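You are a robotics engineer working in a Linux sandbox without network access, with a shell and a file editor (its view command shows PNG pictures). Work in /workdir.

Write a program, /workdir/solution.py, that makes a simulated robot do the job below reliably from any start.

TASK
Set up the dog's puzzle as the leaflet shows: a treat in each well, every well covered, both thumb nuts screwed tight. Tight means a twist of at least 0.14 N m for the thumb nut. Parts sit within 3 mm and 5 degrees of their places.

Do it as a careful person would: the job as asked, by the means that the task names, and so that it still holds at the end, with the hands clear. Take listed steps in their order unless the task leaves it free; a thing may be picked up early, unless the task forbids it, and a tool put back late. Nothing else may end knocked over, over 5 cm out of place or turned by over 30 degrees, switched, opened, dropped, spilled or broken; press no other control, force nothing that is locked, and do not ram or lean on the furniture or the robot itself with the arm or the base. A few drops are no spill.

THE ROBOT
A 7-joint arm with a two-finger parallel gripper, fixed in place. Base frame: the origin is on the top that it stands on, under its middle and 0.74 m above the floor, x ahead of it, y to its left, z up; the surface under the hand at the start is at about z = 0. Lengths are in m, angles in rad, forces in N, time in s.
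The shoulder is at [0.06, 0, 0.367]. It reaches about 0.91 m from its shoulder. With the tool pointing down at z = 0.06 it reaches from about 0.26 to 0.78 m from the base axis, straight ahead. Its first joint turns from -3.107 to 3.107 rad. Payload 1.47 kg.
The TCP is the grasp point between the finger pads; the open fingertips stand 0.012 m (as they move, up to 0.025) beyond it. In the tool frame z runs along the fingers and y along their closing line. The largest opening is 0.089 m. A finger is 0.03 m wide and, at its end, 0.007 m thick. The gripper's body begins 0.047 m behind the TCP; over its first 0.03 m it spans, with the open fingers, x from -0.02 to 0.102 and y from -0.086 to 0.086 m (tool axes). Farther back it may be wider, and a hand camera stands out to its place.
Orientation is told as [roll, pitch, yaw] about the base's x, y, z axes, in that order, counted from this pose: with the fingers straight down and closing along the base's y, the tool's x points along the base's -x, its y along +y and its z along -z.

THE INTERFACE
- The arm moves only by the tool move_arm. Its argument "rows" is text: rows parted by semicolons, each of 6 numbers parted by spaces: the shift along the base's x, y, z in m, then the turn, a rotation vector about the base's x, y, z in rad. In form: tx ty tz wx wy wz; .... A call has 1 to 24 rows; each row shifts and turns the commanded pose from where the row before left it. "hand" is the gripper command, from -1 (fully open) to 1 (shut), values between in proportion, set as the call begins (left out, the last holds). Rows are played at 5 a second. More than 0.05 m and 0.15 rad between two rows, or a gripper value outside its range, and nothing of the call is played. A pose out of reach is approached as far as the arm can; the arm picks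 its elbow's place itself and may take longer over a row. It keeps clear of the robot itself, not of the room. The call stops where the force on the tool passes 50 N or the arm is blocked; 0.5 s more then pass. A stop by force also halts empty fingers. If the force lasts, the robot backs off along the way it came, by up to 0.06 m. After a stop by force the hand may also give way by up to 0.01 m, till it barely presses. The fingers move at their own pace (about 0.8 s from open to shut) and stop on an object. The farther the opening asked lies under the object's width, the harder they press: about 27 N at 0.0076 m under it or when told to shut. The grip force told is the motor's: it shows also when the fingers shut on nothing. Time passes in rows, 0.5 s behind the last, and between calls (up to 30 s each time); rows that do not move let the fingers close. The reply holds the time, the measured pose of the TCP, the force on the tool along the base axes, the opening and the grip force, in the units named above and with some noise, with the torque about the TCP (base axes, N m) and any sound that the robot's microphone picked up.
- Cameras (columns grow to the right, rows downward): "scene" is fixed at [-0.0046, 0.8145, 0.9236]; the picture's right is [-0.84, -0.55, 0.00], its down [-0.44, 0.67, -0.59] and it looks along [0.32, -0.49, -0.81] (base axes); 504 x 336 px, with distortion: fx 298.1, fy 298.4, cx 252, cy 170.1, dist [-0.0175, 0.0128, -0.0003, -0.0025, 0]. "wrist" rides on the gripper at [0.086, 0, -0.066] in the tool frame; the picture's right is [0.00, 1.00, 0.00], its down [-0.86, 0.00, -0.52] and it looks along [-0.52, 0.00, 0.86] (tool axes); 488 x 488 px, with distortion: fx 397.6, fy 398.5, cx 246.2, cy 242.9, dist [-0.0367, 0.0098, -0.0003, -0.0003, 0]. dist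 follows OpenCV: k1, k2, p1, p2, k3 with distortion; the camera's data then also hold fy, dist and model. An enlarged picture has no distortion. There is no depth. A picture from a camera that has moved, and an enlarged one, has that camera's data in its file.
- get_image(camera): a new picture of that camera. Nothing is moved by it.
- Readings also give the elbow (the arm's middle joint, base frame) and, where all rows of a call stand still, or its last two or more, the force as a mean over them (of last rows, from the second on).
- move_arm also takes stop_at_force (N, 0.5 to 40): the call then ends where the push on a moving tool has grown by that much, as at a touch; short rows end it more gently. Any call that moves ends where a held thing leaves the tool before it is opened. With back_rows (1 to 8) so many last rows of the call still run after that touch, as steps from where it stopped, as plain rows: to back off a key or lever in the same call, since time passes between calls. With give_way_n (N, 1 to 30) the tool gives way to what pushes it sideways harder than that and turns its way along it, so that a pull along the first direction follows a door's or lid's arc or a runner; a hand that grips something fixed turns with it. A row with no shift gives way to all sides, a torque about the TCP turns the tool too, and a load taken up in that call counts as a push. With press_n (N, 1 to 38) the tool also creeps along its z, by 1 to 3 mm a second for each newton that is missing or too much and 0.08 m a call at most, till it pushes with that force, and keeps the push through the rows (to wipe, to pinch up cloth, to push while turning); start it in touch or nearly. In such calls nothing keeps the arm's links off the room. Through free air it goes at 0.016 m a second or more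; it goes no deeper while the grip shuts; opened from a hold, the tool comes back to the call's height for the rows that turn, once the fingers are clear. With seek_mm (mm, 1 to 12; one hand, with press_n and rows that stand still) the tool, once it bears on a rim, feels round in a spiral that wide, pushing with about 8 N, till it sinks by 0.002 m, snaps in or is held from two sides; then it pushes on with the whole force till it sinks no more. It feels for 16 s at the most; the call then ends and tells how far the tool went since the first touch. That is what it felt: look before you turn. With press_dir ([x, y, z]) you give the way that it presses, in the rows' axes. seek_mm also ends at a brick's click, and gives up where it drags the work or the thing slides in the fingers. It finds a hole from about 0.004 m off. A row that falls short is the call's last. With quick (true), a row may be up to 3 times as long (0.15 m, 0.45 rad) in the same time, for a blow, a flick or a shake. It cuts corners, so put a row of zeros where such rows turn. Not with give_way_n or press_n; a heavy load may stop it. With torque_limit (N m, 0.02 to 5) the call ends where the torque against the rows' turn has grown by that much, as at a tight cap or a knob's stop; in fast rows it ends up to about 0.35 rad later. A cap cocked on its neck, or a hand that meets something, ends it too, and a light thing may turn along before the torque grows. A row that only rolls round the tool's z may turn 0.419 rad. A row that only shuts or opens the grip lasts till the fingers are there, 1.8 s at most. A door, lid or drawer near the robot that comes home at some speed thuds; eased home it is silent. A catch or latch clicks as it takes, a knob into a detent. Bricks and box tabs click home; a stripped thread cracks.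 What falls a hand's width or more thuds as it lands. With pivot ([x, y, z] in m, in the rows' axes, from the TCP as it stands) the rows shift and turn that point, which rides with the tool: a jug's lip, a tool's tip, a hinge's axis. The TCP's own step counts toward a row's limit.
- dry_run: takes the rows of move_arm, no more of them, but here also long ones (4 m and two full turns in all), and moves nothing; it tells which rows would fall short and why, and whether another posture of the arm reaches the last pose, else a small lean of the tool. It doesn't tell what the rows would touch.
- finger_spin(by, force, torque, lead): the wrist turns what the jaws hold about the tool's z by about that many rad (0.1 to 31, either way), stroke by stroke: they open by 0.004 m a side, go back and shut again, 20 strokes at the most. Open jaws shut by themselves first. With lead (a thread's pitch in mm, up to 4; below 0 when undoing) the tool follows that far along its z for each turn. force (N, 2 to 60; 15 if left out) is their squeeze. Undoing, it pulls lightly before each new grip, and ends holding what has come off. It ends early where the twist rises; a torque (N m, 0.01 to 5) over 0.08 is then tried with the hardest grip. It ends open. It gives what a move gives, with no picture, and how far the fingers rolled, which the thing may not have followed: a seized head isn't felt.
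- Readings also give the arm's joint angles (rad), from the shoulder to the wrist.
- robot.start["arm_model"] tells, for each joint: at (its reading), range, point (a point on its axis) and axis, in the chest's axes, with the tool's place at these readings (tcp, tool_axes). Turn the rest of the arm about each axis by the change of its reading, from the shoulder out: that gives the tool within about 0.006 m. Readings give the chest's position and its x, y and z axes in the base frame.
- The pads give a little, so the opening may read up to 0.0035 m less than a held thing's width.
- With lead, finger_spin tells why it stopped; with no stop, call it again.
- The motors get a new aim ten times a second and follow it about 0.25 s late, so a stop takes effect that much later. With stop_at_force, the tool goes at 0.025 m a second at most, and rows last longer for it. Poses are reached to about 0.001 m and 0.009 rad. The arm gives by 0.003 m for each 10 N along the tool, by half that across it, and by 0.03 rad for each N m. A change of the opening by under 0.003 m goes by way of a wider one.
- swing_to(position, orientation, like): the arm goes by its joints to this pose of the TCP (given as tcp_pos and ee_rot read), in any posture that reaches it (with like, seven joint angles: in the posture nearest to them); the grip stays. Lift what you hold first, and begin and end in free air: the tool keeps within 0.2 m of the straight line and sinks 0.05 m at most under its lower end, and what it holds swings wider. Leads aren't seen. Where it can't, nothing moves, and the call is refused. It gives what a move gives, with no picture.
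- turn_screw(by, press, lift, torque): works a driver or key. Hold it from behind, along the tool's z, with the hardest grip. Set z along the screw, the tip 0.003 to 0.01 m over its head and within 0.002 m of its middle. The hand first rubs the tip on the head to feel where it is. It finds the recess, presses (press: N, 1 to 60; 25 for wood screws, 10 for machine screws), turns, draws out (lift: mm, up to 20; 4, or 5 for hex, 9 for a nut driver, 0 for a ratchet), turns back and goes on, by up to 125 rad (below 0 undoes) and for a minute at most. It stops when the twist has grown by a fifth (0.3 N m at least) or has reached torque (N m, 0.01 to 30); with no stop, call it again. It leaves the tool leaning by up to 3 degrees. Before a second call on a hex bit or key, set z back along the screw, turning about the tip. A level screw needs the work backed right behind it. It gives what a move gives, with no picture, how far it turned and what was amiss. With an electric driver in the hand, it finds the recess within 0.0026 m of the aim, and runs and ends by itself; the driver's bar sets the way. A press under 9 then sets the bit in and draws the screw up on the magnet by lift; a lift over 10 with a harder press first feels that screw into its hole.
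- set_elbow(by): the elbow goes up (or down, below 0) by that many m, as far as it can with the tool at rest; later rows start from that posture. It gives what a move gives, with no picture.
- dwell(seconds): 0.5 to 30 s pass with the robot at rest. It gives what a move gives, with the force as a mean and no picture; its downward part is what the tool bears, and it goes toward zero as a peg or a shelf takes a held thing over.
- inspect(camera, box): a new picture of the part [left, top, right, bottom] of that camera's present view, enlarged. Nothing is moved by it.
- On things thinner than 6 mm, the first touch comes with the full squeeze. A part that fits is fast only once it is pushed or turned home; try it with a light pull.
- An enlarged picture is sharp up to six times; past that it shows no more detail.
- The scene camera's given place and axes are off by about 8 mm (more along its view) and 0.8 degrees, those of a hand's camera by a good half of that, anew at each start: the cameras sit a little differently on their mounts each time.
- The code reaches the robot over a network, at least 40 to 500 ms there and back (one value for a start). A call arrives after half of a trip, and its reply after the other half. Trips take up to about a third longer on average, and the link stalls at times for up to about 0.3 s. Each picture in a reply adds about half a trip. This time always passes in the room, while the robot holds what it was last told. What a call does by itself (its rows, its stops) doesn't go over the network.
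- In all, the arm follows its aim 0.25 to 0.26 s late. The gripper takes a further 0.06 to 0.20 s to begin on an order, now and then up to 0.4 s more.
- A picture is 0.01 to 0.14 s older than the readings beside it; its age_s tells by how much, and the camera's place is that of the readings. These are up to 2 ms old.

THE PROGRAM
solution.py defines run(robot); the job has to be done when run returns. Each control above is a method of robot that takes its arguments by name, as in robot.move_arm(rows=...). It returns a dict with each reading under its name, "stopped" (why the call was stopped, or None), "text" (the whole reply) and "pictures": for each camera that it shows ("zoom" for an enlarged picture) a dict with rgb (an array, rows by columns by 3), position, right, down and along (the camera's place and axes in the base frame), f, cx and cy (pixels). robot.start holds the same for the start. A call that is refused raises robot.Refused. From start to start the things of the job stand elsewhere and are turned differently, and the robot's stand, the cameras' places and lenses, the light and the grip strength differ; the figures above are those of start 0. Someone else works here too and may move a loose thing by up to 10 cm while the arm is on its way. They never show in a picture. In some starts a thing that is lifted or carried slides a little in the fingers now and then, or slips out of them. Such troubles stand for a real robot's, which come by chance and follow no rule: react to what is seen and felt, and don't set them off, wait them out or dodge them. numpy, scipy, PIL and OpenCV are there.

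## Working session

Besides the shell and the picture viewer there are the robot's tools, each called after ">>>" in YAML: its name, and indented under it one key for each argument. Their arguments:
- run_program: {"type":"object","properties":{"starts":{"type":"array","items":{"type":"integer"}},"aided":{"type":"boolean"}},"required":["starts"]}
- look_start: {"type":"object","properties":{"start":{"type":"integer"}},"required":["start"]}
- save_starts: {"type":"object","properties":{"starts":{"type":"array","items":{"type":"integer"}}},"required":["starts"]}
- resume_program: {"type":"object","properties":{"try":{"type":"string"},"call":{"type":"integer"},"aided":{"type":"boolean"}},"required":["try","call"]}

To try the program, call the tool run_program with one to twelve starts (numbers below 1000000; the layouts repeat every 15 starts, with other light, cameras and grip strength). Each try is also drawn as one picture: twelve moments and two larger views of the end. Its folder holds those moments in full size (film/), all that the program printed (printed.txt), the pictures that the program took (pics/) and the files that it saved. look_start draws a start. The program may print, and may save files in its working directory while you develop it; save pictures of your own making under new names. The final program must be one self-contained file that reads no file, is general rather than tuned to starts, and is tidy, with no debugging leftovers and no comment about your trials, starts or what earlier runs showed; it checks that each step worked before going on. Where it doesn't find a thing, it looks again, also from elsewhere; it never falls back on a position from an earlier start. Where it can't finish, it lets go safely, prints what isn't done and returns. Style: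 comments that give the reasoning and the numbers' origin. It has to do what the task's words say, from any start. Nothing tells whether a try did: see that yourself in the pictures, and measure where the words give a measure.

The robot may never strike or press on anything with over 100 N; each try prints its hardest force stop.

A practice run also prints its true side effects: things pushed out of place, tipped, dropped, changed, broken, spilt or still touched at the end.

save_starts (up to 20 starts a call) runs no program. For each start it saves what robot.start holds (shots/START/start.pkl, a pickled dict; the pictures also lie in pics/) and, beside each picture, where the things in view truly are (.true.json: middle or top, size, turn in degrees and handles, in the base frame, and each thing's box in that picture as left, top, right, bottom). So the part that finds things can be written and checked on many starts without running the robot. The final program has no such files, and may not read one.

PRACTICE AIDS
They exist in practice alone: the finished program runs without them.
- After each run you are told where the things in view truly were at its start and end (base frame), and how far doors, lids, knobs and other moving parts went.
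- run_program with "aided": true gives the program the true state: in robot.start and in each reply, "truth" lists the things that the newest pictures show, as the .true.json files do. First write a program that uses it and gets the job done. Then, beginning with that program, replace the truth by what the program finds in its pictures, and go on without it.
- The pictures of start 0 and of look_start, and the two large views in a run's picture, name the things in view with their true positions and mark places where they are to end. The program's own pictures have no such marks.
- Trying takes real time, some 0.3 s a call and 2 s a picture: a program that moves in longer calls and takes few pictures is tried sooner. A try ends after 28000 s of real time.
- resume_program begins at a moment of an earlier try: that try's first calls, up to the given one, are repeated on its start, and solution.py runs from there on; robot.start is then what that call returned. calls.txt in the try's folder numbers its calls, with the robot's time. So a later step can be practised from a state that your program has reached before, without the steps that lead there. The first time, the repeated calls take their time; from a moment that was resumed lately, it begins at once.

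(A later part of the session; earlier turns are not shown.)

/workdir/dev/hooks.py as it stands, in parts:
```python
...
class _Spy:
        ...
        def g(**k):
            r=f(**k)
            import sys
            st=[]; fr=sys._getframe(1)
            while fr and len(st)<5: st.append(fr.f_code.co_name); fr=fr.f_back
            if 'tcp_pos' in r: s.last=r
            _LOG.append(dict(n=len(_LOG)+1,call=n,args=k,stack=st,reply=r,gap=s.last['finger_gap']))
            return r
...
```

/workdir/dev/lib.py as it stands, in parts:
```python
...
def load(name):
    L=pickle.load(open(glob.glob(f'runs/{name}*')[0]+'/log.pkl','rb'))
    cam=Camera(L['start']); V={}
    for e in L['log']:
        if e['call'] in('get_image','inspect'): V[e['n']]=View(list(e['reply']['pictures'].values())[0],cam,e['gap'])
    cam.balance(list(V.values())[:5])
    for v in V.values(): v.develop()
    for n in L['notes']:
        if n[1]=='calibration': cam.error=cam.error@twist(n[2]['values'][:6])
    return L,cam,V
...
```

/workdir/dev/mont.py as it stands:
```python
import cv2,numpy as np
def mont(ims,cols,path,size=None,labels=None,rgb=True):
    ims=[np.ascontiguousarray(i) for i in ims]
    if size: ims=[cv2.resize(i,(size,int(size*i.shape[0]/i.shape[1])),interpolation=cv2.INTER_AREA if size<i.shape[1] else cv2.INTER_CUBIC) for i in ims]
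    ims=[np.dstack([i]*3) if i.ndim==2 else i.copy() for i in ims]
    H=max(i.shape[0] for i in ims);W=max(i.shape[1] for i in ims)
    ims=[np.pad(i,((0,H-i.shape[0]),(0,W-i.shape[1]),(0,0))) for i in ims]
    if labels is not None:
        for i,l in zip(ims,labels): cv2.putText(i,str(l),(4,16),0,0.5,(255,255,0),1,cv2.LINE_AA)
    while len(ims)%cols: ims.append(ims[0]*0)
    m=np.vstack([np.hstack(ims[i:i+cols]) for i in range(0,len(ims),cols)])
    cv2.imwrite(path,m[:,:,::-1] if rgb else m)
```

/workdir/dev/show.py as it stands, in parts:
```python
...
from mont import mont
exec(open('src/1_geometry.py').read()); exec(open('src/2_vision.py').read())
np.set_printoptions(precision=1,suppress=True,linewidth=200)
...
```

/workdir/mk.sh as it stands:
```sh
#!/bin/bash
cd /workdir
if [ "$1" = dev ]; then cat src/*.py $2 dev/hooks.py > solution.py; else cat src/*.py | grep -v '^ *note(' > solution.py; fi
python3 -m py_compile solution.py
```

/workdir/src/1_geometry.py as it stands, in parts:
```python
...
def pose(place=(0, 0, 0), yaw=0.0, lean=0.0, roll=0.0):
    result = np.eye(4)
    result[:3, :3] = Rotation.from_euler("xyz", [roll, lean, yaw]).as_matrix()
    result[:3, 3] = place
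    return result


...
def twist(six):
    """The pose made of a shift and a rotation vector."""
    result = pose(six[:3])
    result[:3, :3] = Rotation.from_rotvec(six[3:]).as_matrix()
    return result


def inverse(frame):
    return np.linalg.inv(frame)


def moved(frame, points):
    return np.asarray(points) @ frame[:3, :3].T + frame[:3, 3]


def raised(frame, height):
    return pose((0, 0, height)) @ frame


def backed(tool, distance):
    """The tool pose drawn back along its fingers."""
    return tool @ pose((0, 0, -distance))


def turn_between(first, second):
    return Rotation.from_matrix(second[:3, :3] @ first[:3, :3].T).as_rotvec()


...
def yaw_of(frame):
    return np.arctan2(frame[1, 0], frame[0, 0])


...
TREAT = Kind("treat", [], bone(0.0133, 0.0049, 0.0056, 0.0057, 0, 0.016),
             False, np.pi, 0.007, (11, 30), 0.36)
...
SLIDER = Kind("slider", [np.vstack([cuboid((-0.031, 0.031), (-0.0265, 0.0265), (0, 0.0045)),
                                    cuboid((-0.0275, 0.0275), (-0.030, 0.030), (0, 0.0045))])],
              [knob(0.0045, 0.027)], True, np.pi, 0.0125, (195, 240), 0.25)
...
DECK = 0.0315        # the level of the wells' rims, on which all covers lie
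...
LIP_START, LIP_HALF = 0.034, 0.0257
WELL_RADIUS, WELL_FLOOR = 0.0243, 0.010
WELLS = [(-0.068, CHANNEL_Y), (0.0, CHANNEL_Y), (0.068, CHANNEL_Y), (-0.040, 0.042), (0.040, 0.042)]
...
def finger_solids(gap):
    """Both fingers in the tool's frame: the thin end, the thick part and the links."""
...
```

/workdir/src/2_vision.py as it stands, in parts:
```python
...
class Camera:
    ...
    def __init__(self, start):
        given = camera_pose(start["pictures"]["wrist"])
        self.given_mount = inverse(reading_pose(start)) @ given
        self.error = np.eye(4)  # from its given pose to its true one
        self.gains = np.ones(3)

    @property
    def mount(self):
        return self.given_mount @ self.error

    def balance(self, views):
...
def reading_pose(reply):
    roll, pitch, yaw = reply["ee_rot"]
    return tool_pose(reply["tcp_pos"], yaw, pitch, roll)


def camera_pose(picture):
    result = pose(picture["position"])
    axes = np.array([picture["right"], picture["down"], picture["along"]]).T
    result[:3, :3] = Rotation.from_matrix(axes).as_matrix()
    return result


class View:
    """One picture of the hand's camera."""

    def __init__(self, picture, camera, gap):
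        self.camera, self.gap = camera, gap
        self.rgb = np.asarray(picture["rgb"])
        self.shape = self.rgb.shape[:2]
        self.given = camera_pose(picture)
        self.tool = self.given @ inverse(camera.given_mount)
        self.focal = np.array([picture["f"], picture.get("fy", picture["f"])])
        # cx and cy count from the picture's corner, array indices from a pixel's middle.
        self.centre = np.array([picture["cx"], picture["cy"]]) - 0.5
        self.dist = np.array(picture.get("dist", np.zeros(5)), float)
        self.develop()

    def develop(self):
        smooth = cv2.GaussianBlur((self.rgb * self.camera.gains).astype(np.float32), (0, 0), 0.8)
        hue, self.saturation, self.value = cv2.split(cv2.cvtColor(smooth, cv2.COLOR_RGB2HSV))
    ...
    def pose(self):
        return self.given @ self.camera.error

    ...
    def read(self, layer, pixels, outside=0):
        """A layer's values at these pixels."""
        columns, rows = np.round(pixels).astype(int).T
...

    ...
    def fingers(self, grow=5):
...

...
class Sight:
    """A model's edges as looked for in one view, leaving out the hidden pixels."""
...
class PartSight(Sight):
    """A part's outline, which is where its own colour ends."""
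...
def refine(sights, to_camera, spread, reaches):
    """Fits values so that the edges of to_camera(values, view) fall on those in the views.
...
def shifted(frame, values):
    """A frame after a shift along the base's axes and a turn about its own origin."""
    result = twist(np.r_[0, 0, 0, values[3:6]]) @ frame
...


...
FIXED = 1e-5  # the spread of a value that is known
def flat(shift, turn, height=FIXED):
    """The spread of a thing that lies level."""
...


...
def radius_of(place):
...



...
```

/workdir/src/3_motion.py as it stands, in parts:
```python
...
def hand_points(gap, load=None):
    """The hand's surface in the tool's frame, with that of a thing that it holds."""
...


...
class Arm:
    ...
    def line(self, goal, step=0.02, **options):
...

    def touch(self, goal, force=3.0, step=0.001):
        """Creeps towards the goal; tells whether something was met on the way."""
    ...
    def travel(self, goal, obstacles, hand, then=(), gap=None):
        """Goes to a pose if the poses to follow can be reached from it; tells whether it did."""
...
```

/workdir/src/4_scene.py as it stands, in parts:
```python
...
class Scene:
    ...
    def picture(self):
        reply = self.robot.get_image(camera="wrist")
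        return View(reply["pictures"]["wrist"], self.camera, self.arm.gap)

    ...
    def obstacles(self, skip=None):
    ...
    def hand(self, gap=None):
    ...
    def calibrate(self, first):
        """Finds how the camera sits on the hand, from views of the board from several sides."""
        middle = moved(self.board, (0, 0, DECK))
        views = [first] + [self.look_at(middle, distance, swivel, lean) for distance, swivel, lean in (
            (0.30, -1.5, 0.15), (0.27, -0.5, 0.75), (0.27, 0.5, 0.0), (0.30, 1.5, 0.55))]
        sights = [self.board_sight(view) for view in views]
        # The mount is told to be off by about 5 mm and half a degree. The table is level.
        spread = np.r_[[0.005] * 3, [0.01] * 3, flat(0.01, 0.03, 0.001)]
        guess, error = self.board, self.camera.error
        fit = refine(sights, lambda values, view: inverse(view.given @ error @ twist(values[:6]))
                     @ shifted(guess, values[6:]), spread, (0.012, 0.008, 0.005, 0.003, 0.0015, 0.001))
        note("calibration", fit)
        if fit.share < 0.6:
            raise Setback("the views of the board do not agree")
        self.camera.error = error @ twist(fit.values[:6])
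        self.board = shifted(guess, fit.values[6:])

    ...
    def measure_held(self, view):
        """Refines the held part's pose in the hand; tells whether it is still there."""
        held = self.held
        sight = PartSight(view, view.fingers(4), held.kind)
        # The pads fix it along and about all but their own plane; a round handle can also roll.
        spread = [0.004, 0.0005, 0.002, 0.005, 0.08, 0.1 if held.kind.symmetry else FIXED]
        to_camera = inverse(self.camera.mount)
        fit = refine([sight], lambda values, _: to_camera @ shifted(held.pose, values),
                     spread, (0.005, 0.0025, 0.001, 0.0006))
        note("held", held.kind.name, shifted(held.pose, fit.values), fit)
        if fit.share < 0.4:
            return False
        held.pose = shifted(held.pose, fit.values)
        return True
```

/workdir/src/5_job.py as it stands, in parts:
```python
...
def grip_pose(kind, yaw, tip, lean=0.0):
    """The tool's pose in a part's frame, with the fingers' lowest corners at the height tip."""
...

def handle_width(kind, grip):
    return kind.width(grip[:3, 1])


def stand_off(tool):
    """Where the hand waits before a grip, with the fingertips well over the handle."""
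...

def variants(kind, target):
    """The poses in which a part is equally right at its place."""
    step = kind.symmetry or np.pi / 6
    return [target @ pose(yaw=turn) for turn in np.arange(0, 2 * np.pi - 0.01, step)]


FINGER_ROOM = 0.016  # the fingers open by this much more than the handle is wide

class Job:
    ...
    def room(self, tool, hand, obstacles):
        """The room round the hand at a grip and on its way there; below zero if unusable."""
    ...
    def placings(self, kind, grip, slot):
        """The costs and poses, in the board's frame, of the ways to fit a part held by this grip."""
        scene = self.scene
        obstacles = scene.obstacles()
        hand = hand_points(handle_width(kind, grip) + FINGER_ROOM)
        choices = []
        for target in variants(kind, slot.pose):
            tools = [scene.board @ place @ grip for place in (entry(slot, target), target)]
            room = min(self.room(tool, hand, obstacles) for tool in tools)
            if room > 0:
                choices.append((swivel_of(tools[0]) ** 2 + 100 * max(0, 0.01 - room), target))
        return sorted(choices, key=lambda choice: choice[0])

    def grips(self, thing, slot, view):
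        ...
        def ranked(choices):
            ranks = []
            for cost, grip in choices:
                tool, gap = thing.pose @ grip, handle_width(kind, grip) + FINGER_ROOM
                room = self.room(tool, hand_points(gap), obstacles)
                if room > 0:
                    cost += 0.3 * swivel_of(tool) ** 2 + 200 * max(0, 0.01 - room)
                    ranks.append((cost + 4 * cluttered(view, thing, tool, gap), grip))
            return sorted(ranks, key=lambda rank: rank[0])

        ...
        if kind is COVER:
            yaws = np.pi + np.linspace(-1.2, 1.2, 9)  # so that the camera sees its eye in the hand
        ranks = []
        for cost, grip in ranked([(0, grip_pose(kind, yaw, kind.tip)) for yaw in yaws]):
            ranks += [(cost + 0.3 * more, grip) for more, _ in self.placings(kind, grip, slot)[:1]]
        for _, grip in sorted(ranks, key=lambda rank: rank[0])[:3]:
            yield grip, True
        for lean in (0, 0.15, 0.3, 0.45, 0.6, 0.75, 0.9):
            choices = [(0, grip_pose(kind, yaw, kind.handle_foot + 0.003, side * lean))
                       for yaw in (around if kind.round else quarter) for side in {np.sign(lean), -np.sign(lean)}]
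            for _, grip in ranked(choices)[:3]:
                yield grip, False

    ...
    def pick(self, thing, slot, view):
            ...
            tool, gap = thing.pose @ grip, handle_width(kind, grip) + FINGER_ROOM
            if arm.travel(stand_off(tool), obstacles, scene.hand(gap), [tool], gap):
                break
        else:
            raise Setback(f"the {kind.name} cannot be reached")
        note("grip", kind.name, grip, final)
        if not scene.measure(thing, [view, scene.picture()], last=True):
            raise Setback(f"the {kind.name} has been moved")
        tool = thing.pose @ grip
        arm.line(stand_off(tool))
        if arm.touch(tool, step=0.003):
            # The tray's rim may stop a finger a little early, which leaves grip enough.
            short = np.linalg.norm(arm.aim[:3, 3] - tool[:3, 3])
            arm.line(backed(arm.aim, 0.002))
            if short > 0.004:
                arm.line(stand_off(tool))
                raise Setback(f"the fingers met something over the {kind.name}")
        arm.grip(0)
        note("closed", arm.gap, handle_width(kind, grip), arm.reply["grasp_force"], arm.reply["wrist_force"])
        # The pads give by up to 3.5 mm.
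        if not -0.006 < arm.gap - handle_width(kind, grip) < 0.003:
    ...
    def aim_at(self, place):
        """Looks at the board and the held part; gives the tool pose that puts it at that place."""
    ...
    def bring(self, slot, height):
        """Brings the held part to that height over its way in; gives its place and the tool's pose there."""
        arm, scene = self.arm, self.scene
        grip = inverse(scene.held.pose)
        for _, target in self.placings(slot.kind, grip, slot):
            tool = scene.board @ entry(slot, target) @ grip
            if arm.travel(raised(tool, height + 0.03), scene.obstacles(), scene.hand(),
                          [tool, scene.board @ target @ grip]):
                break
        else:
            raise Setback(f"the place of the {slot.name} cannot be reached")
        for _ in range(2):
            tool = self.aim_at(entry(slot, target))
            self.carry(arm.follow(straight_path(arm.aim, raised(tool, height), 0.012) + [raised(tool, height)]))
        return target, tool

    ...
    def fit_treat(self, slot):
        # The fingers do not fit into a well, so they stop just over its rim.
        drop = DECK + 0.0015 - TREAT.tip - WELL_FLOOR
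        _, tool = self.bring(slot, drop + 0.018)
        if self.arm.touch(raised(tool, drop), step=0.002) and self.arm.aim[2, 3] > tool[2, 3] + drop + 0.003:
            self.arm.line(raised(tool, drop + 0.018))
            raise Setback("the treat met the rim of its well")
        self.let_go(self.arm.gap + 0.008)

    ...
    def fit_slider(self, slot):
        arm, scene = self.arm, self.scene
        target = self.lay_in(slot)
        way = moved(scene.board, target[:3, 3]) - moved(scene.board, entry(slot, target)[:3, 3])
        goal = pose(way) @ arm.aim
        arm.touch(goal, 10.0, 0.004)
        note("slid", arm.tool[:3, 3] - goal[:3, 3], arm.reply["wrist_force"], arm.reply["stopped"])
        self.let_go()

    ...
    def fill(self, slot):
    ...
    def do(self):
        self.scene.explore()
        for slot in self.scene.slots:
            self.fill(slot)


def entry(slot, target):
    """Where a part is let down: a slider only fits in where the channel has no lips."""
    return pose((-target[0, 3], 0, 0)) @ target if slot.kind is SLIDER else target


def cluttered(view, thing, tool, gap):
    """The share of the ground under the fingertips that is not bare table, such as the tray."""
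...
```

View /workdir/my/o.png

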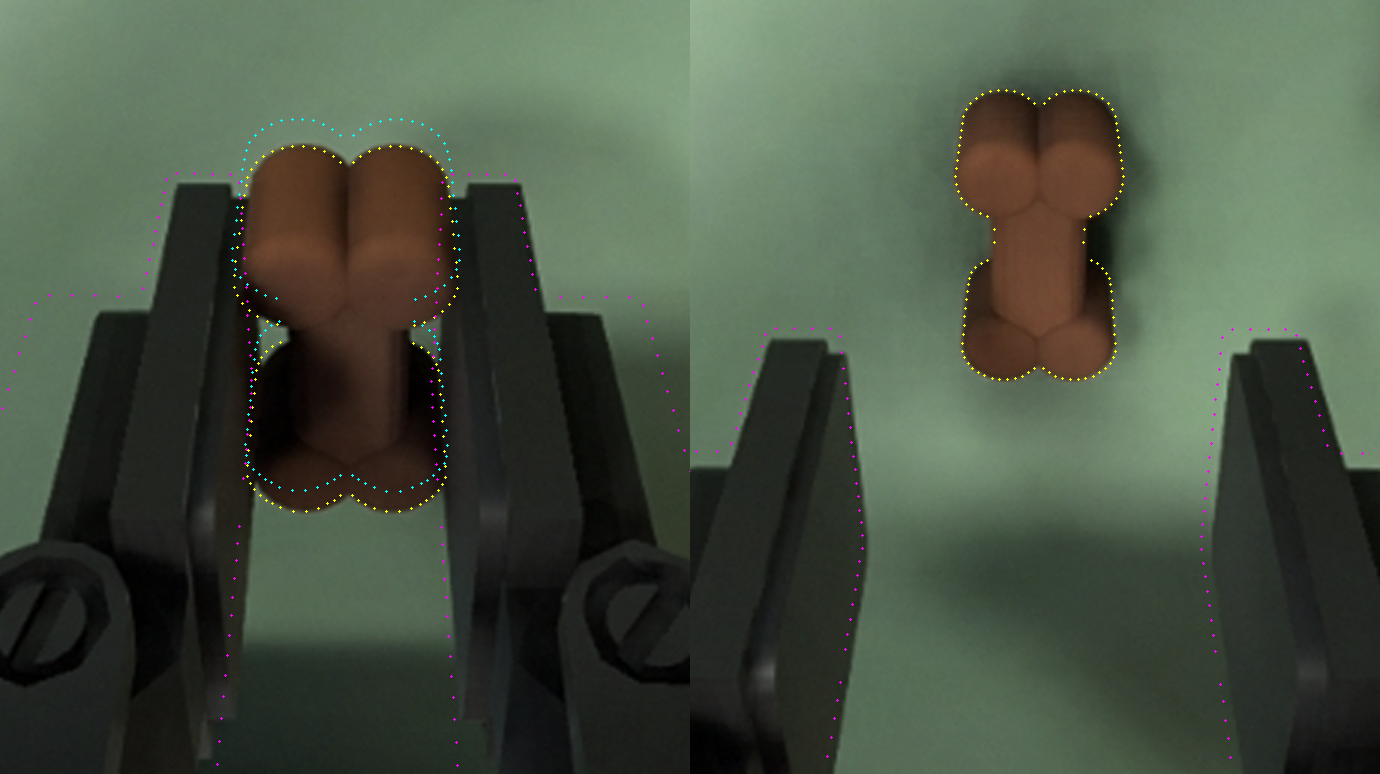

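```bash
cd /workdir && python3 - <<'EOF'
exec(open('/workdir/dev/lib.py').read())
L,cam,V=load('015')
last=L['start']
for e in L['log']:
    r=e['reply']
    if 'tcp_pos' in r: last=r
    if e['call']=='get_image':
        M=inverse(reading_pose(last))@V[e['n']].given
        print(e['n'],1000*M[:3,3],1000*turn_between(cam.given_mount,M),last['finger_gap'],r['pictures']['wrist'].get('age_s'),[ (t['centre'],t['yaw']) for t in r['truth'] if 'treat' in t['name'] and t['centre'][0]<0.1 and e['n']>44],np.round(last['tcp_pos'],4).tolist() if e['n']>44 else '')
EOF
```

```text
5 [ 85.6  -0.5 -66.2] [ 1.  -0.7  1. ] 0.0886 0.039 [] 
8 [ 86.   -0.8 -66. ] [ 4.1 -0.5  1.8] 0.0886 0.02 [] 
11 [ 86.7  -0.7 -65.4] [3.8 0.5 0.9] 0.0886 0.025 [] 
14 [ 87.2  -0.5 -65.4] [3.1 1.9 1.4] 0.0886 0.032 [] 
17 [ 87.3   0.3 -65.6] [2.3 2.5 0.7] 0.0886 0.047 [] 
20 [ 87.   -0.1 -65.7] [1.9 1.7 1.5] 0.0886 0.034 [] 
23 [ 86.1  -0.9 -66.3] [4.6 0.1 1.5] 0.0886 0.027 [] 
26 [ 86.3  -0.7 -65.9] [3.5 1.  3. ] 0.0886 0.021 [] 
29 [ 87.4   0.3 -65.7] [0.9 2.  0.6] 0.0886 0.041 [] 
32 [ 86.5   0.9 -65.5] [-0.2  1.8  0.4] 0.0886 0.036 [] 
35 [ 86.1   1.1 -65.9] [ 0.3  1.3 -0.6] 0.0886 0.019 [] 
38 [ 87.3   0.6 -66.1] [0.3 2.8 1.4] 0.0371 0.022 [] 
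45 [ 87.3   0.8 -65.8] [1.8 2.4 1.8] 0.0212 0.017 [([0.039, 0.318, 0.056], 90.0)] [0.0384, 0.3199, 0.0786]
52 [ 87.    0.6 -65.3] [ 2.3  2.5 -0.1] 0.0375 0.031 [([0.038, 0.321, 0.008], 97.0)] [0.0398, 0.3109, 0.1734]
55 [ 87.3   0.6 -66. ] [0.8 2.8 0.6] 0.0375 0.021 [([0.038, 0.321, 0.008], 97.0)] [0.038, 0.322, 0.0734]
62 [ 87.3   0.2 -66. ] [ 1.4  3.2 -0.2] 0.02 0.034 [([0.039, 0.319, 0.058], 90.0)] [0.039, 0.3199, 0.0774]
69 [ 87.3   0.3 -65.5] [1.9 1.8 0.6] 0.036 0.025 [([0.038, 0.321, 0.008], 90.0)] [0.0386, 0.3116, 0.1741]
72 [ 87.4   0.5 -65.8] [1.7 2.9 1. ] 0.0375 0.039 [([0.038, 0.321, 0.008], 90.0)] [0.0389, 0.3226, 0.0716]
79 [ 87.6   0.4 -66. ] [2.2 2.1 0.4] 0.0202 0.045 [([0.038, 0.319, 0.058], 90.0)] [0.0381, 0.3196, 0.0768]
```

```bash
cd /workdir && cat > dev/t_mount.py <<'EOF'
exec(open('/workdir/dev/lib.py').read())
from scipy.optimize import least_squares
np.set_printoptions(precision=2,suppress=True,linewidth=200)
for name in sys.argv[1:]:
    L=pickle.load(open(glob.glob(f'runs/{name}*')[0]+'/log.pkl','rb'))
    last=L['start']; P=[(reading_pose(last),camera_pose(last['pictures']['wrist']))]
    for e in L['log']:
        r=e['reply']
        if 'tcp_pos' in r: last=r
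        if e['call']=='get_image' and 'wrist' in r['pictures']: P.append((reading_pose(last),camera_pose(r['pictures']['wrist'])))
    M0=inverse(P[0][0])@P[0][1]
    def res(x,mode):
        out=[]
        for R,G in P:
            Rn=twist(x[:6])@R if mode==0 else shifted(R,x[:6])
            Gp=Rn@M0@twist(x[6:])
            out.append(np.r_[Gp[:3,3]-G[:3,3],0.3*turn_between(G,Gp)])
        return np.concatenate(out)
    for mode in (0,1):
        s=least_squares(res,np.zeros(12),args=(mode,)); r=s.fun.reshape(-1,6)*1000
        print(name,len(P),mode,'B',1000*s.x[:6],'M',1000*(M0@twist(s.x[6:]))[:3,3],'rms',r.std(0))
    print(L['start']['chest position'],L['start']['chest axes'])
EOF
python3 dev/t_mount.py 015 012_start5 012_start11 012_start12 012_start6
```

```text
015 20 0 B [ 0.6   1.19 -0.37  0.96 -0.37  0.19] M [ 86.34   0.02 -65.92] rms [0.16 0.17 0.25 0.18 0.18 0.18]
015 20 1 B [ 0.46  1.04 -0.31  1.86 -0.34  0.4 ] M [ 86.44   0.06 -66.12] rms [0.15 0.12 0.19 0.15 0.17 0.18]
[-0.0001, -0.0, 0.3667] [[1.0, 0.0004, 0.0], [-0.0004, 1.0, 0.0], [0.0, 0.0, 1.0]]
012_start5 6 0 B [-0.32 -0.33 -0.79  0.07 -0.73 -0.43] M [ 86.64  -0.22 -66.39] rms [0.16 0.1  0.16 0.11 0.09 0.23]
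012_start5 6 1 B [-0.68 -0.43 -0.37 -0.   -0.87  2.39] M [ 86.52   0.01 -66.21] rms [0.17 0.13 0.13 0.07 0.09 0.21]
[0.0001, -0.0, 0.3671] [[1.0, 0.0004, 0.0], [-0.0004, 1.0, 0.0], [0.0, 0.0, 1.0]]
012_start11 6 0 B [ 0.64 -0.99 -0.39 -0.58  0.49 -0.07] M [ 86.42   0.02 -66.53] rms [0.09 0.06 0.17 0.15 0.13 0.17]
012_start11 6 1 B [ 0.89 -0.79 -0.72 -1.2   0.52 -0.02] M [ 86.52   0.02 -66.69] rms [0.09 0.04 0.07 0.14 0.14 0.16]
[-0.0002, -0.0001, 0.367] [[1.0, -0.0004, 0.0], [0.0004, 1.0, 0.0], [0.0, 0.0, 1.0]]
012_start12 6 0 B [ 0.99  0.26 -0.44  0.2  -0.28  0.13] M [ 86.47   0.07 -66.17] rms [0.1  0.13 0.17 0.11 0.08 0.24]
012_start12 6 1 B [ 0.84  0.22 -0.24  0.26 -0.18  1.04] M [ 86.4    0.1  -66.07] rms [0.09 0.14 0.19 0.08 0.08 0.24]
[0.0001, -0.0001, 0.367] [[1.0, 0.0, 0.0], [0.0, 1.0, 0.0], [0.0, 0.0, 1.0]]
012_start6 6 0 B [ 0.76  0.53 -0.84 -0.35 -1.46 -0.23] M [ 86.62   0.07 -66.43] rms [0.09 0.14 0.32 0.14 0.11 0.15]
012_start6 6 1 B [ 0.08  0.62  0.02 -0.63 -1.97 -0.37] M [ 86.36   0.11 -66.03] rms [0.09 0.13 0.18 0.13 0.12 0.15]
[0.0002, -0.0002, 0.3669] [[1.0, 0.0, 0.0], [0.0, 1.0, 0.0], [0.0, 0.0, 1.0]]
```

```bash
cd /workdir && cat > dev/t_cal.py <<'EOF'
exec(open('/workdir/dev/lib.py').read())
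np.set_printoptions(precision=2,suppress=True,linewidth=200)
L,cam,V=load(sys.argv[1]); N={(n[0],n[1]):n for n in L['notes']}
last=L['start']; R={}
for e in L['log']:
    r=e['reply']
    if 'tcp_pos' in r: last=r
    if e['call']=='get_image': R[e['n']]=reading_pose(last)
G={n:v.given.copy() for n,v in V.items()}
ids=[20,23,26,29,32]
b0=N[20,'board'][2]; b0=pose((*b0[:2,3],0),yaw_of(b0))
for src in 'GR':
  for extra in (0,1,2):
    for n,v in V.items(): v.given=G[n] if src=='G' else R[n]@cam.given_mount; v.tool=R[n]
    cam.error=np.eye(4)
    sights=[Sight(V[n],V[n].fingers()) for n in ids]
    spread=np.r_[[0.005]*3,[0.01]*3,flat(0.01,0.03,0.001),[0.003 if extra==1 else FIXED]*3,[0.003 if extra==2 else FIXED]*2]
    def tc(x,v):
        tool=v.given@inverse(cam.given_mount)
        if src=='R': g=shifted(tool,np.r_[0,0,0,x[12:15]])@cam.given_mount
        else: g=shifted(v.given,np.r_[0,0,0,x[12:15]])
        return inverse(g@twist(x[:6]))@shifted(b0,x[6:12]+np.r_[0,0,0,x[15:17],0])
    fit=refine(sights,tc,spread,(0.012,0.008,0.005,0.003,0.0015,0.001,0.001))
    cam.error=twist(fit.values[:6])
    out=[]
    for n in (62,79):
        v=V[n]; h=N[n,'held'][3].copy(); tcam=inverse(cam.mount)
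        f=refine([PartSight(v,v.fingers(4),TREAT)],lambda x,_:tcam@shifted(h,x),[0.004,0.002,0.002,0.005,0.08,0.1],(0.002,0.001,0.0006))
        out.append(1000*shifted(h,f.values)[:3,3])
    print(src,extra,'misfit %.3f'%fit.misfit,'mount',1000*cam.mount[:3,3],1000*fit.values[3:6],'board',1000*shifted(b0,fit.values[6:12])[:3,3],1000*fit.values[12:],'held',*out)
EOF
python3 dev/t_cal.py 015
```

```text
G 0 misfit 0.293 mount [ 87.57   1.05 -67.49] [-7.35 -5.36 -2.48] board [300.94 298.57   0.02] [-0. -0. -0.  0. -0.] held [-3.59  0.88 29.1 ] [-3.3   0.88 27.79]
G 1 misfit 0.281 mount [ 87.21   1.45 -67.57] [-6.13 -6.51 -1.01] board [300.87 297.94  -0.03] [-2.02  0.24 -0.5   0.   -0.  ] held [-3.78  1.15 29.11] [-3.55  1.12 27.82]
G 2 misfit 0.287 mount [ 87.45   1.1  -67.52] [-6.98 -5.54 -2.29] board [300.96 298.59   0.  ] [-0.   -0.   -0.    2.09 -1.  ] held [-3.64  0.89 29.09] [-3.47  0.91 27.86]
R 0 misfit 0.308 mount [ 88.13   0.6  -67.46] [-7.43 -7.6  -3.8 ] board [300.46 296.99   0.32] [-0. -0.  0. -0.  0.] held [-3.04  0.24 29.15] [-2.67  0.21 27.76]
R 1 misfit 0.305 mount [ 88.2    0.73 -67.34] [-7.8  -7.96 -5.  ] board [300.65 296.95   0.27] [-0.15 -0.85  0.59 -0.   -0.  ] held [-2.97  0.41 29.2 ] [-2.63  0.36 27.85]
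R 2 misfit 0.306 mount [ 88.18   0.58 -67.45] [-7.58 -7.51 -4.23] board [300.46 296.98   0.32] [-0.   -0.    0.   -0.66  0.14] held [-3.03  0.27 29.18] [-2.73  0.21 27.84]
```

```bash
cd /workdir && python3 - <<'EOF'
def sub(p,*pairs):
    s=open(p).read()
    for a,b in zip(pairs[::2],pairs[1::2]):
        assert a in s,(p,a)
        s=s.replace(a,b)
    open(p,'w').write(s)
open('dev/sub.py','w').write('''def sub(p,*pairs):
    s=open(p).read()
    for a,b in zip(pairs[::2],pairs[1::2]):
        assert a in s,(p,a)
        s=s.replace(a,b)
    open(p,'w').write(s)
def between(p,a,b,new):
    s=open(p).read(); i=s.index(a); j=s.index(b,i+1) if b else len(s)
    open(p,'w').write(s[:i]+new+s[j:])
''')
sub('src/2_vision.py','''        given = camera_pose(start["pictures"]["wrist"])
        self.given_mount = inverse(reading_pose(start)) @ given
        self.error = np.eye(4)  # from its given pose to its true one
        self.gains = np.ones(3)

    @property
    def mount(self):
        return self.given_mount @ self.error
''','''        self.mount = inverse(reading_pose(start)) @ camera_pose(start["pictures"]["wrist"])
        self.gains = np.ones(3)
''','''    """One picture of the hand's camera."""

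    def __init__(self, picture, camera, gap):
        self.camera, self.gap = camera, gap
''','''    """One picture of the hand's camera.

    It is placed by the tool's reading, in which the arm is also steered: the camera's place
    as told with the picture differs from that by about a millimetre.
    """

    def __init__(self, picture, camera, tool, gap):
        self.camera, self.tool, self.gap = camera, tool, gap
''','''        self.given = camera_pose(picture)
        self.tool = self.given @ inverse(camera.given_mount)
''','','return self.given @ self.camera.error','return self.tool @ self.camera.mount')
sub('src/4_scene.py','self.camera, self.arm.gap)','self.camera, self.arm.tool, self.arm.gap)',
'guess, error = self.board, self.camera.error','guess, mount = self.board, self.camera.mount',
'view.given @ error @ twist','view.tool @ mount @ twist',
'self.camera.error = error @ twist','self.camera.mount = mount @ twist',
'(0.30, -1.5, 0.15), (0.27, -0.5, 0.75), (0.27, 0.5, 0.0), (0.30, 1.5, 0.55))]','(0.30, -1.8, 0.3), (0.20, -0.9, 0.0), (0.26, 0.0, 0.8), (0.20, 0.9, 0.1), (0.26, 1.8, 0.5))]',
'spread = [0.004, 0.0005, 0.002, 0.005, 0.08,','spread = [0.004, 0.0005, 0.0003, 0.005, 0.08,')
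sub('src/5_job.py','''            tools = [scene.board @ place @ grip for place in (entry(slot, target), target)]
''','''            tools = [scene.board @ place @ grip for place in stops(slot, target)]
''','''def entry(slot, target):
    """Where a part is let down: a slider only fits in where the channel has no lips."""
    return pose((-target[0, 3], 0, 0)) @ target if slot.kind is SLIDER else target
''','''def stops(slot, target):
    """Where the hand brings a part down, and where it lets go of it."""
    if slot.kind is TREAT:  # the fingers do not fit into a well, so they stop just over its rim
        return [raised(target, DECK + 0.0015 - TREAT.tip - WELL_FLOOR)] * 2
    if slot.kind is SLIDER:  # it only goes in where the channel has no lips
        return [pose((-target[0, 3], 0, 0)) @ target, target]
    return [target] * 2
''','''            tool = scene.board @ entry(slot, target) @ grip
            if arm.travel(raised(tool, height + 0.03), scene.obstacles(), scene.hand(),
                          [tool, scene.board @ target @ grip]):''','''            tools = [scene.board @ place @ grip for place in stops(slot, target)]
            if arm.travel(raised(tools[0], height + 0.03), scene.obstacles(), scene.hand(), tools):''',
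'tool = self.aim_at(entry(slot, target))','tool = self.aim_at(stops(slot, target)[0])',
'entry(slot, target)[:3, 3]','stops(slot, target)[0][:3, 3]',
'''        # The fingers do not fit into a well, so they stop just over its rim.
        drop = DECK + 0.0015 - TREAT.tip - WELL_FLOOR
        _, tool = self.bring(slot, drop + 0.018)
        if self.arm.touch(raised(tool, drop), step=0.002) and self.arm.aim[2, 3] > tool[2, 3] + drop + 0.003:
            self.arm.line(raised(tool, drop + 0.018))''','''        _, tool = self.bring(slot, 0.02)
        if self.arm.touch(tool, step=0.002) and self.arm.aim[2, 3] > tool[2, 3] + 0.003:
            self.arm.line(raised(tool, 0.02))''',
'''            choices = [(0, grip_pose(kind, yaw, kind.handle_foot + 0.003, side * lean))
''','''            choices = [(0, grip_pose(kind, yaw, max(kind.handle_foot + 0.003, kind.tip - lean / 100), side * lean))
''',
'''        tool = thing.pose @ grip
        arm.line(stand_off(tool))
''','''        tool = thing.pose @ grip
        if kind is TREAT and cluttered(view, thing, tool, gap) > 0.1:
            tool = raised(tool, max(0, TRAY_RIM + 0.0015 - lowest_tip(tool, gap)))
        arm.line(stand_off(tool))
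''','''def handle_width(''','''def lowest_tip(tool, gap):
    return moved(tool, np.vstack(finger_solids(gap)))[:, 2].min()


def handle_width(''','FINGER_ROOM = 0.016 ','TRAY_RIM = 0.010\nFINGER_ROOM = 0.016 ')
sub('dev/lib.py','''    for e in L['log']:
        if e['call'] in('get_image','inspect'): V[e['n']]=View(list(e['reply']['pictures'].values())[0],cam,e['gap'])''','''    last=L['start']
    for e in L['log']:
        if 'tcp_pos' in e['reply']: last=e['reply']
        if e['call'] in('get_image','inspect'): V[e['n']]=View(list(e['reply']['pictures'].values())[0],cam,reading_pose(last),e['gap']); V[e['n']].truth=e['reply'].get('truth')''','cam.error=cam.error@','cam.mount=cam.mount@')
EOF
./mk.sh dev
```

```text
(no output)
```

>>> run_program:
  starts: [0]
  aided: true

```text
start 0: the program ran to its end; ended at 269 s after 172 calls; force stops 0; side effects: dogpuzzle slider2 is still touched; picture: runs/016_start0/film.png
truly, at the start (base frame, m): puzzle board middle [0.3, 0.297, 0.025], turned -89.0 degrees; bone treat middle [0.223, 0.683, 0.008], turned 106.0 degrees; bone treat middle [0.155, 0.23, 0.008], turned 106.0 degrees; bone treat middle [0.222, 0.552, 0.012], turned 90.0 degrees; bone treat middle [0.157, 0.383, 0.008], turned -61.0 degrees; bone treat middle [0.144, 0.493, 0.008], turned 103.0 degrees; puzzle slider middle [0.449, -0.118, 0.014], turned 28.0 degrees; swing cover middle [0.179, -0.131, 0.015], turned 22.0 degrees; puzzle slider middle [0.212, 0.048, 0.014], turned 122.0 degrees; swing cover middle [0.411, 0.042, 0.015], turned 57.0 degrees; bone block middle [0.463, 0.222, 0.016], turned -95.0 degrees; thumb nut middle [0.418, 0.679, 0.008], turned -134.0 degrees; thumb nut middle [0.476, 0.461, 0.008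], turned -92.0 degrees
truly, at the end (base frame, m): puzzle board middle [0.3, 0.297, 0.025], turned -89.0 degrees; bone treat middle [0.343, 0.26, 0.017], turned 91.0 degrees; bone treat middle [0.258, 0.229, 0.017], turned 91.0 degrees; bone treat middle [0.256, 0.365, 0.017], turned 91.0 degrees; bone treat middle [0.341, 0.336, 0.017], turned -89.0 degrees; bone treat middle [0.257, 0.299, 0.017], turned 91.0 degrees; puzzle slider middle [0.449, -0.118, 0.014], turned 28.0 degrees; swing cover middle [0.179, -0.131, 0.015], turned 22.0 degrees; puzzle slider middle [0.214, 0.048, 0.038], turned 122.0 degrees; swing cover middle [0.411, 0.042, 0.015], turned 57.0 degrees; bone block middle [0.463, 0.222, 0.016], turned -95.0 degrees; thumb nut middle [0.418, 0.679, 0.008], turned -134.0 degrees; thumb nut middle [0.476, 0.461, 0.008], turned -92.0 degrees
Traceback (most recent call last):
  File "solution.py", line 1547, in run
    try: _real_run(_Spy(robot))
         ~~~~~~~~~^^^^^^^^^^^^^
  File "solution.py", line 1526, in run
    Job(robot).do()
    ~~~~~~~~~~~~~^^
  File "solution.py", line 1505, in do
    self.fill(slot)
    ~~~~~~~~~^^^^^^
  File "solution.py", line 1496, in fill
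    self.fetch(slot)
    ~~~~~~~~~~^^^^^^
  File "solution.py", line 1406, in fetch
    if self.pick(thing, slot, view):
       ~~~~~~~~~^^^^^^^^^^^^^^^^^^^
  File "solution.py", line 1330, in pick
    self.carry(arm.line(stand_off(tool), 0.012))
    ~~~~~~~~~~^^^^^^^^^^^^^^^^^^^^^^^^^^^^^^^^^^
  File "solution.py", line 1335, in carry
    raise Setback(stopped)
<run_path>.Setback: the arm fell short
```

```bash
cd /workdir && python3 dev/show.py 016 -k=held,grip,closed,calibration,track | cut -c1-130 | tail -32; python3 dev/show.py 016 160 172 -q -c;  python3 - <<'EOF'
import pickle
L=pickle.load(open('/workdir/runs/016_start0/log.pkl','rb'))
for e in L['log'][-8:]:
    print(e['n'],e['reply'].get('joint angles'),e['reply'].get('ee_rot'),e['reply']['text'][-200:] if e['call']=='dry_run' else '')
print(L['log'][-1]['reply']['text'])
EOF
python3 dev/show.py 016 36 100 -q -p
```

```text
49 track [300.3 297.1   0.1][  0.   -0.  -89.4] s0.98/m0.37
51 held treat [-0.4 -0.1 31.6][  0.1   0.5 179.5] s0.72/m0.88
51 track [299.8 297.2   0.1][  0.   -0.  -89.5] s0.92/m0.55
61 grip treat [-0.  -0.  32.2][180.   0.  -0.] True
65 closed 0.02 0.021 26.9 [-0.2 0.1 0.2]
69 held treat [-0.8  0.1 31.7][ -0.1   0.6 179.4] s0.51/m1.14
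69 track [300.4 296.9   0.1][  0.   -0.  -89.4] s0.98/m0.35
71 held treat [-1.1 -0.1 31.7][ -0.1   1.9 179.8] s0.82/m0.67
71 track [300.2 297.1   0.1][  0.   -0.  -89.5] s0.92/m0.56
84 grip treat [ 0.  -1.  31.9][-180.     8.6  -90. ] False
88 closed 0.0364 0.0378 26.8 [-0.8 1 0.7]
93 held treat [ 3.5 -0.1 31.6][ -9.5   0.1 -89.9] s0.54/m1.13
104 grip treat [-0.  -0.  32.2][180.   0. 180.] True
108 closed 0.0198 0.021 26.9 [0.7 0.8 0.2]
113 held treat [ 0.   0.  32.8][ 0.1  0.2 -0.6] s0.7/m0.95
113 track [301.  297.    0.1][  0.   -0.  -89.5] s0.99/m0.33
115 held treat [-0.2 -0.1 32.8][ 0.1 -0.1 -0.1] s0.75/m0.85
115 track [300.6 297.3   0.1][  0.   -0.  -89.4] s0.91/m0.51
125 grip treat [-0.  -0.  32.2][180.   0.  -0.] True
129 closed 0.02 0.021 26.9 [0.3 0.5 0.4]
133 held treat [ 2.6  0.2 32.1][ -0.1  -1.7 178.1] s0.52/m1.19
133 track [300.  297.5   0.1][  0.   -0.  -89.4] s0.93/m0.44
135 held treat [ 2.6  0.2 32.1][ -0.1  -2.  179.8] s0.74/m0.87
135 track [300.  297.6   0.1][  0.   -0.  -89.4] s0.9/m0.57
145 grip treat [-0.  -0.  32.2][180.   0.  -0.] True
149 closed 0.0199 0.021 27 [0.6 0.4 0.2]
154 held treat [-0.7 -0.1 33. ][  0.1   0.3 179.8] s0.64/m0.98
154 track [300.5 297.7   0.1][  0.   -0.  -89.5] s0.96/m0.38
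156 held treat [-1.  -0.2 32.9][  0.1  -0.1 179.8] s0.64/m1.03
156 track [300.4 297.6   0.1][  0.   -0.  -89.4] s0.96/m0.49
167 grip slider [-0.5 -0.9 38.1][-180.     8.6 -120. ] False
171 closed 0.0239 0.02395 26.6 [0.5 -0.1 -0.8]
160 move_arm ['line', 'let_go', 'fit_treat'] {'rows': 4} [342.8 259.2 103.6] [1.1, 0.0, 0.1] 0.0281 
161 get_image ['fill', 'do', 'run'] {'camera': 'wrist'} taken   
162 dry_run ['travel', 'look_at', 'examine'] {'rows': 15} every row is in reach   
163 move_arm ['travel', 'look_at', 'examine'] {'rows': 17} [232.6  12.6 168. ] [0.9, 0.5, 1.0] 0.0281 
164 get_image ['look_at', 'examine', 'fetch'] {'camera': 'wrist'} taken   
165 dry_run ['travel', 'pick', 'fetch'] {'rows': 24} every row is in reach   
166 move_arm ['travel', 'pick', 'fetch'] {'rows': 24, 'hand': 0.10025643788904304} [381.4  76.8 133.6] [0.6, -0.4, 0.2] 0.04 
167 move_arm ['travel', 'pick', 'fetch'] {'rows': 18} [217.9  48.   82.6] [0.1, 1.2, -0.6] 0.04 
168 get_image ['pick', 'fetch', 'fill'] {'camera': 'wrist'} taken   
169 move_arm ['line', 'pick', 'fetch'] {'rows': 1} [218.1  48.1  82.7] [0.1, 0.9, -0.7] 0.04 
170 move_arm ['line', 'touch', 'pick'] {'rows': 15, 'stop_at_force': 3.0} [213.9  47.9  37.3] [-0.1, -0.3, -0.6] 0.04 
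171 move_arm ['pick', 'fetch', 'fill'] {'rows': 1, 'hand': 1.0} [213.8  48.6  37.4] [0.5, -0.1, -0.8] 0.0239 
172 move_arm ['line', 'pick', 'fetch'] {'rows': 4} [215.6  48.2  61.3] [0.2, 1.2, 0.1] 0.0239 
165 None None every row is in reach
166 [-0.026, -0.045, 0.265, 2.782, 0.077, 0.365, -0.44] [0.0, 0.042, -2.534] 
167 [0.003, -0.188, 0.41, 3.161, 0.415, 0.326, -0.03] [0.002, -0.154, -3.115] 
168 None None 
169 [0.003, -0.188, 0.41, 3.159, 0.415, 0.326, -0.03] [0.002, -0.154, -3.115] 
170 [0.07, 0.208, 0.257, 3.122, 0.241, -0.035, 0.058] [0.002, -0.154, -3.117] 
171 [0.072, 0.208, 0.258, 3.122, 0.243, -0.035, 0.061] [0.002, -0.154, -3.117] 
172 [-0.066, 0.0, 0.452, 3.149, 0.367, 0.147, -0.005] [0.002, -0.154, -3.115] 
time: 269.1
tcp_pos: [0.2156, 0.0482, 0.0613]
ee_rot: [0.002, -0.154, -3.115]
wrist_force: [0.2, 1.2, 0.1]
torque: [0.0, 0.03, 0.0]
finger_gap: 0.0239
grasp_force: 27.0
joint angles: [-0.066, 0.0, 0.452, 3.149, 0.367, 0.147, -0.005]
elbow: [0.1105, 0.0205, 0.6592]
out of reach, approached as far as the arm can: row 3 (row 3: the arm would meet the robot's body; short by 0.01 m and 0.0 rad)
joints allow a turn about the tool's z of: [2.443, -0.349]
chest position: [-0.0001, -0.0, 0.3667]
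chest axes: [[1.0, 0.0, 0.0], [0.0, 1.0, 0.0], [0.0, 0.0, 1.0]]
```

View /workdir/my/show.png

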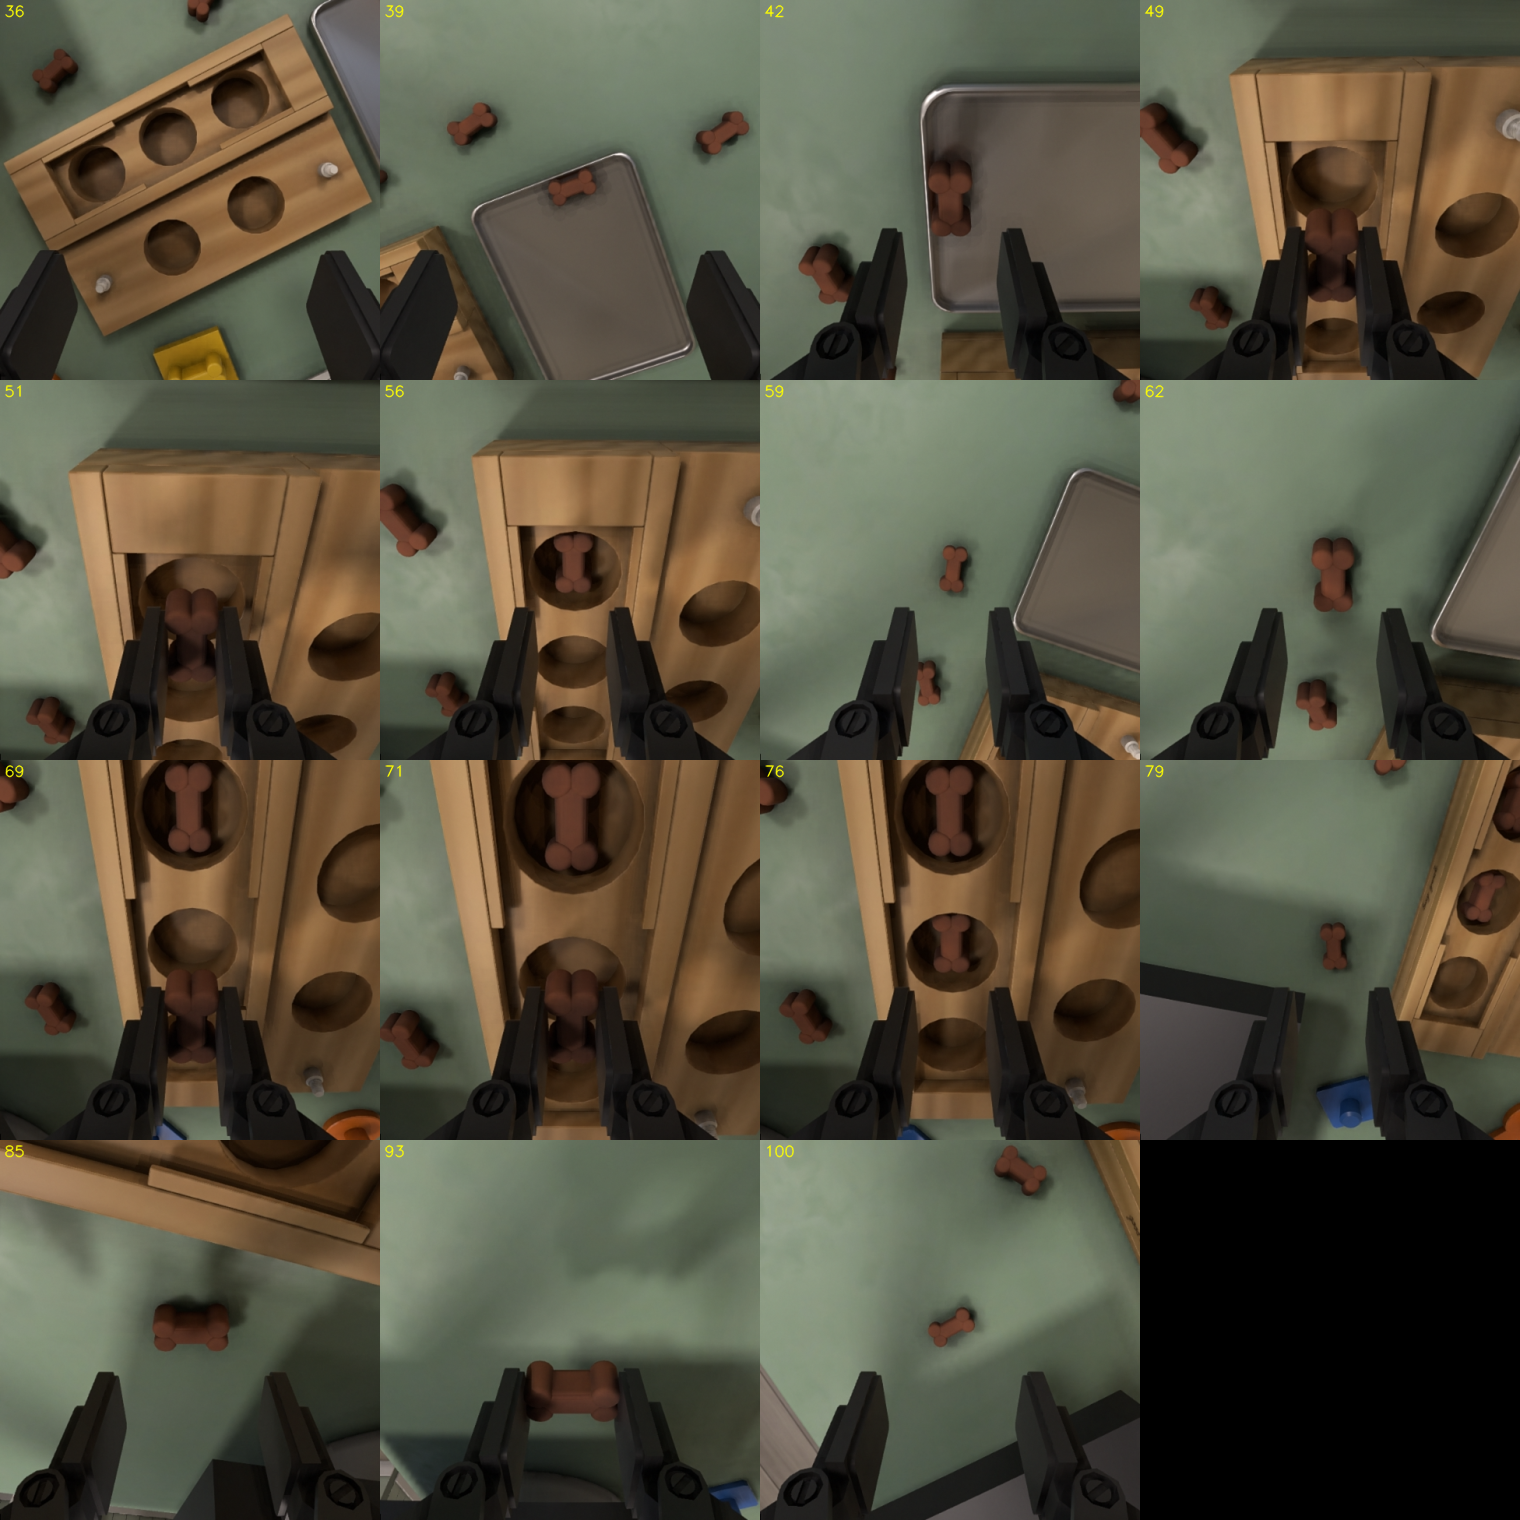

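```bash
cd /workdir && python3 - <<'EOF'
exec(open('dev/sub.py').read())
sub('src/1_geometry.py','0.0243, 0.010','0.0243, 0.009')
sub('src/5_job.py','''                room = self.room(tool, hand_points(gap), obstacles)
                if room > 0:
                    cost +=''','''                room = self.room(tool, hand_points(gap), obstacles)
                if room > 0 and not cramped(tool):
                    cost +=''','''def variants(''','''def cramped(tool):
    """The arm meets its own column once the back of the hand is within 0.2 m of its axis."""
    return radius_of(backed(tool, 0.247)[:3, 3]) < 0.225


def variants(''','''        for slot in self.scene.slots:
            self.fill(slot)''','''        for slot in self.scene.slots:
            if not slot.filled:
                self.fill(slot)''')
EOF
cat > dev/skip.py <<'EOF'
_steps=leaflet_steps
def leaflet_steps():
    s=_steps()
    for x in s[:5]: x.filled=True
    return s
EOF
./mk.sh dev dev/skip.py
```

```text
(no output)
```

>>> resume_program:
  try: "016_start0"
  call: 161
  aided: true

```text
start 0: the program ran to its end; ended at 436 s after 114 calls; force stops 0; side effects: none; picture: runs/017_start0/film.png
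truly, at the start (base frame, m): puzzle board middle [0.3, 0.297, 0.025], turned -89.0 degrees; bone treat middle [0.223, 0.683, 0.008], turned 106.0 degrees; bone treat middle [0.155, 0.23, 0.008], turned 106.0 degrees; bone treat middle [0.222, 0.552, 0.012], turned 90.0 degrees; bone treat middle [0.157, 0.383, 0.008], turned -61.0 degrees; bone treat middle [0.144, 0.493, 0.008], turned 103.0 degrees; puzzle slider middle [0.449, -0.118, 0.014], turned 28.0 degrees; swing cover middle [0.179, -0.131, 0.015], turned 22.0 degrees; puzzle slider middle [0.212, 0.048, 0.014], turned 122.0 degrees; swing cover middle [0.411, 0.042, 0.015], turned 57.0 degrees; bone block middle [0.463, 0.222, 0.016], turned -95.0 degrees; thumb nut middle [0.418, 0.679, 0.008], turned -134.0 degrees; thumb nut middle [0.476, 0.461, 0.008], turned -92.0 degrees
truly, at the end (base frame, m): puzzle board middle [0.3, 0.297, 0.025], turned -89.0 degrees; bone treat middle [0.343, 0.259, 0.017], turned 91.0 degrees; bone treat middle [0.342, 0.336, 0.017], turned -89.0 degrees; bone treat middle [0.257, 0.298, 0.017], turned 93.0 degrees; puzzle slider middle [0.259, 0.229, 0.046], turned 91.0 degrees; swing cover middle [0.179, -0.131, 0.015], turned 22.0 degrees; puzzle slider middle [0.256, 0.365, 0.046], turned 91.0 degrees; swing cover middle [0.411, 0.042, 0.015], turned 57.0 degrees; bone block middle [0.443, 0.174, 0.016], turned -96.0 degrees; thumb nut middle [0.418, 0.679, 0.008], turned -134.0 degrees; thumb nut middle [0.476, 0.461, 0.008], turned -92.0 degrees; dog puzzle leaflet middle [0.621, 0.376, 0.133], turned -90.0 degrees; treat tray middle [0.313, 0.533, 0.005], turned -90.0 degrees
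Traceback (most recent call last):
  File "solution.py", line 1558, in run
    try: _real_run(_Spy(robot))
         ~~~~~~~~~^^^^^^^^^^^^^
  File "solution.py", line 1532, in run
    Job(robot).do()
    ~~~~~~~~~~~~~^^
  File "solution.py", line 1511, in do
    self.fill(slot)
    ~~~~~~~~~^^^^^^
  File "solution.py", line 1501, in fill
    self.fetch(slot)
    ~~~~~~~~~~^^^^^^
  File "solution.py", line 1411, in fetch
    if self.pick(thing, slot, view):
       ~~~~~~~~~^^^^^^^^^^^^^^^^^^^
  File "solution.py", line 1314, in pick
    raise Setback(f"the {kind.name} has been moved")
<run_path>.Setback: the bone block has been moved
```

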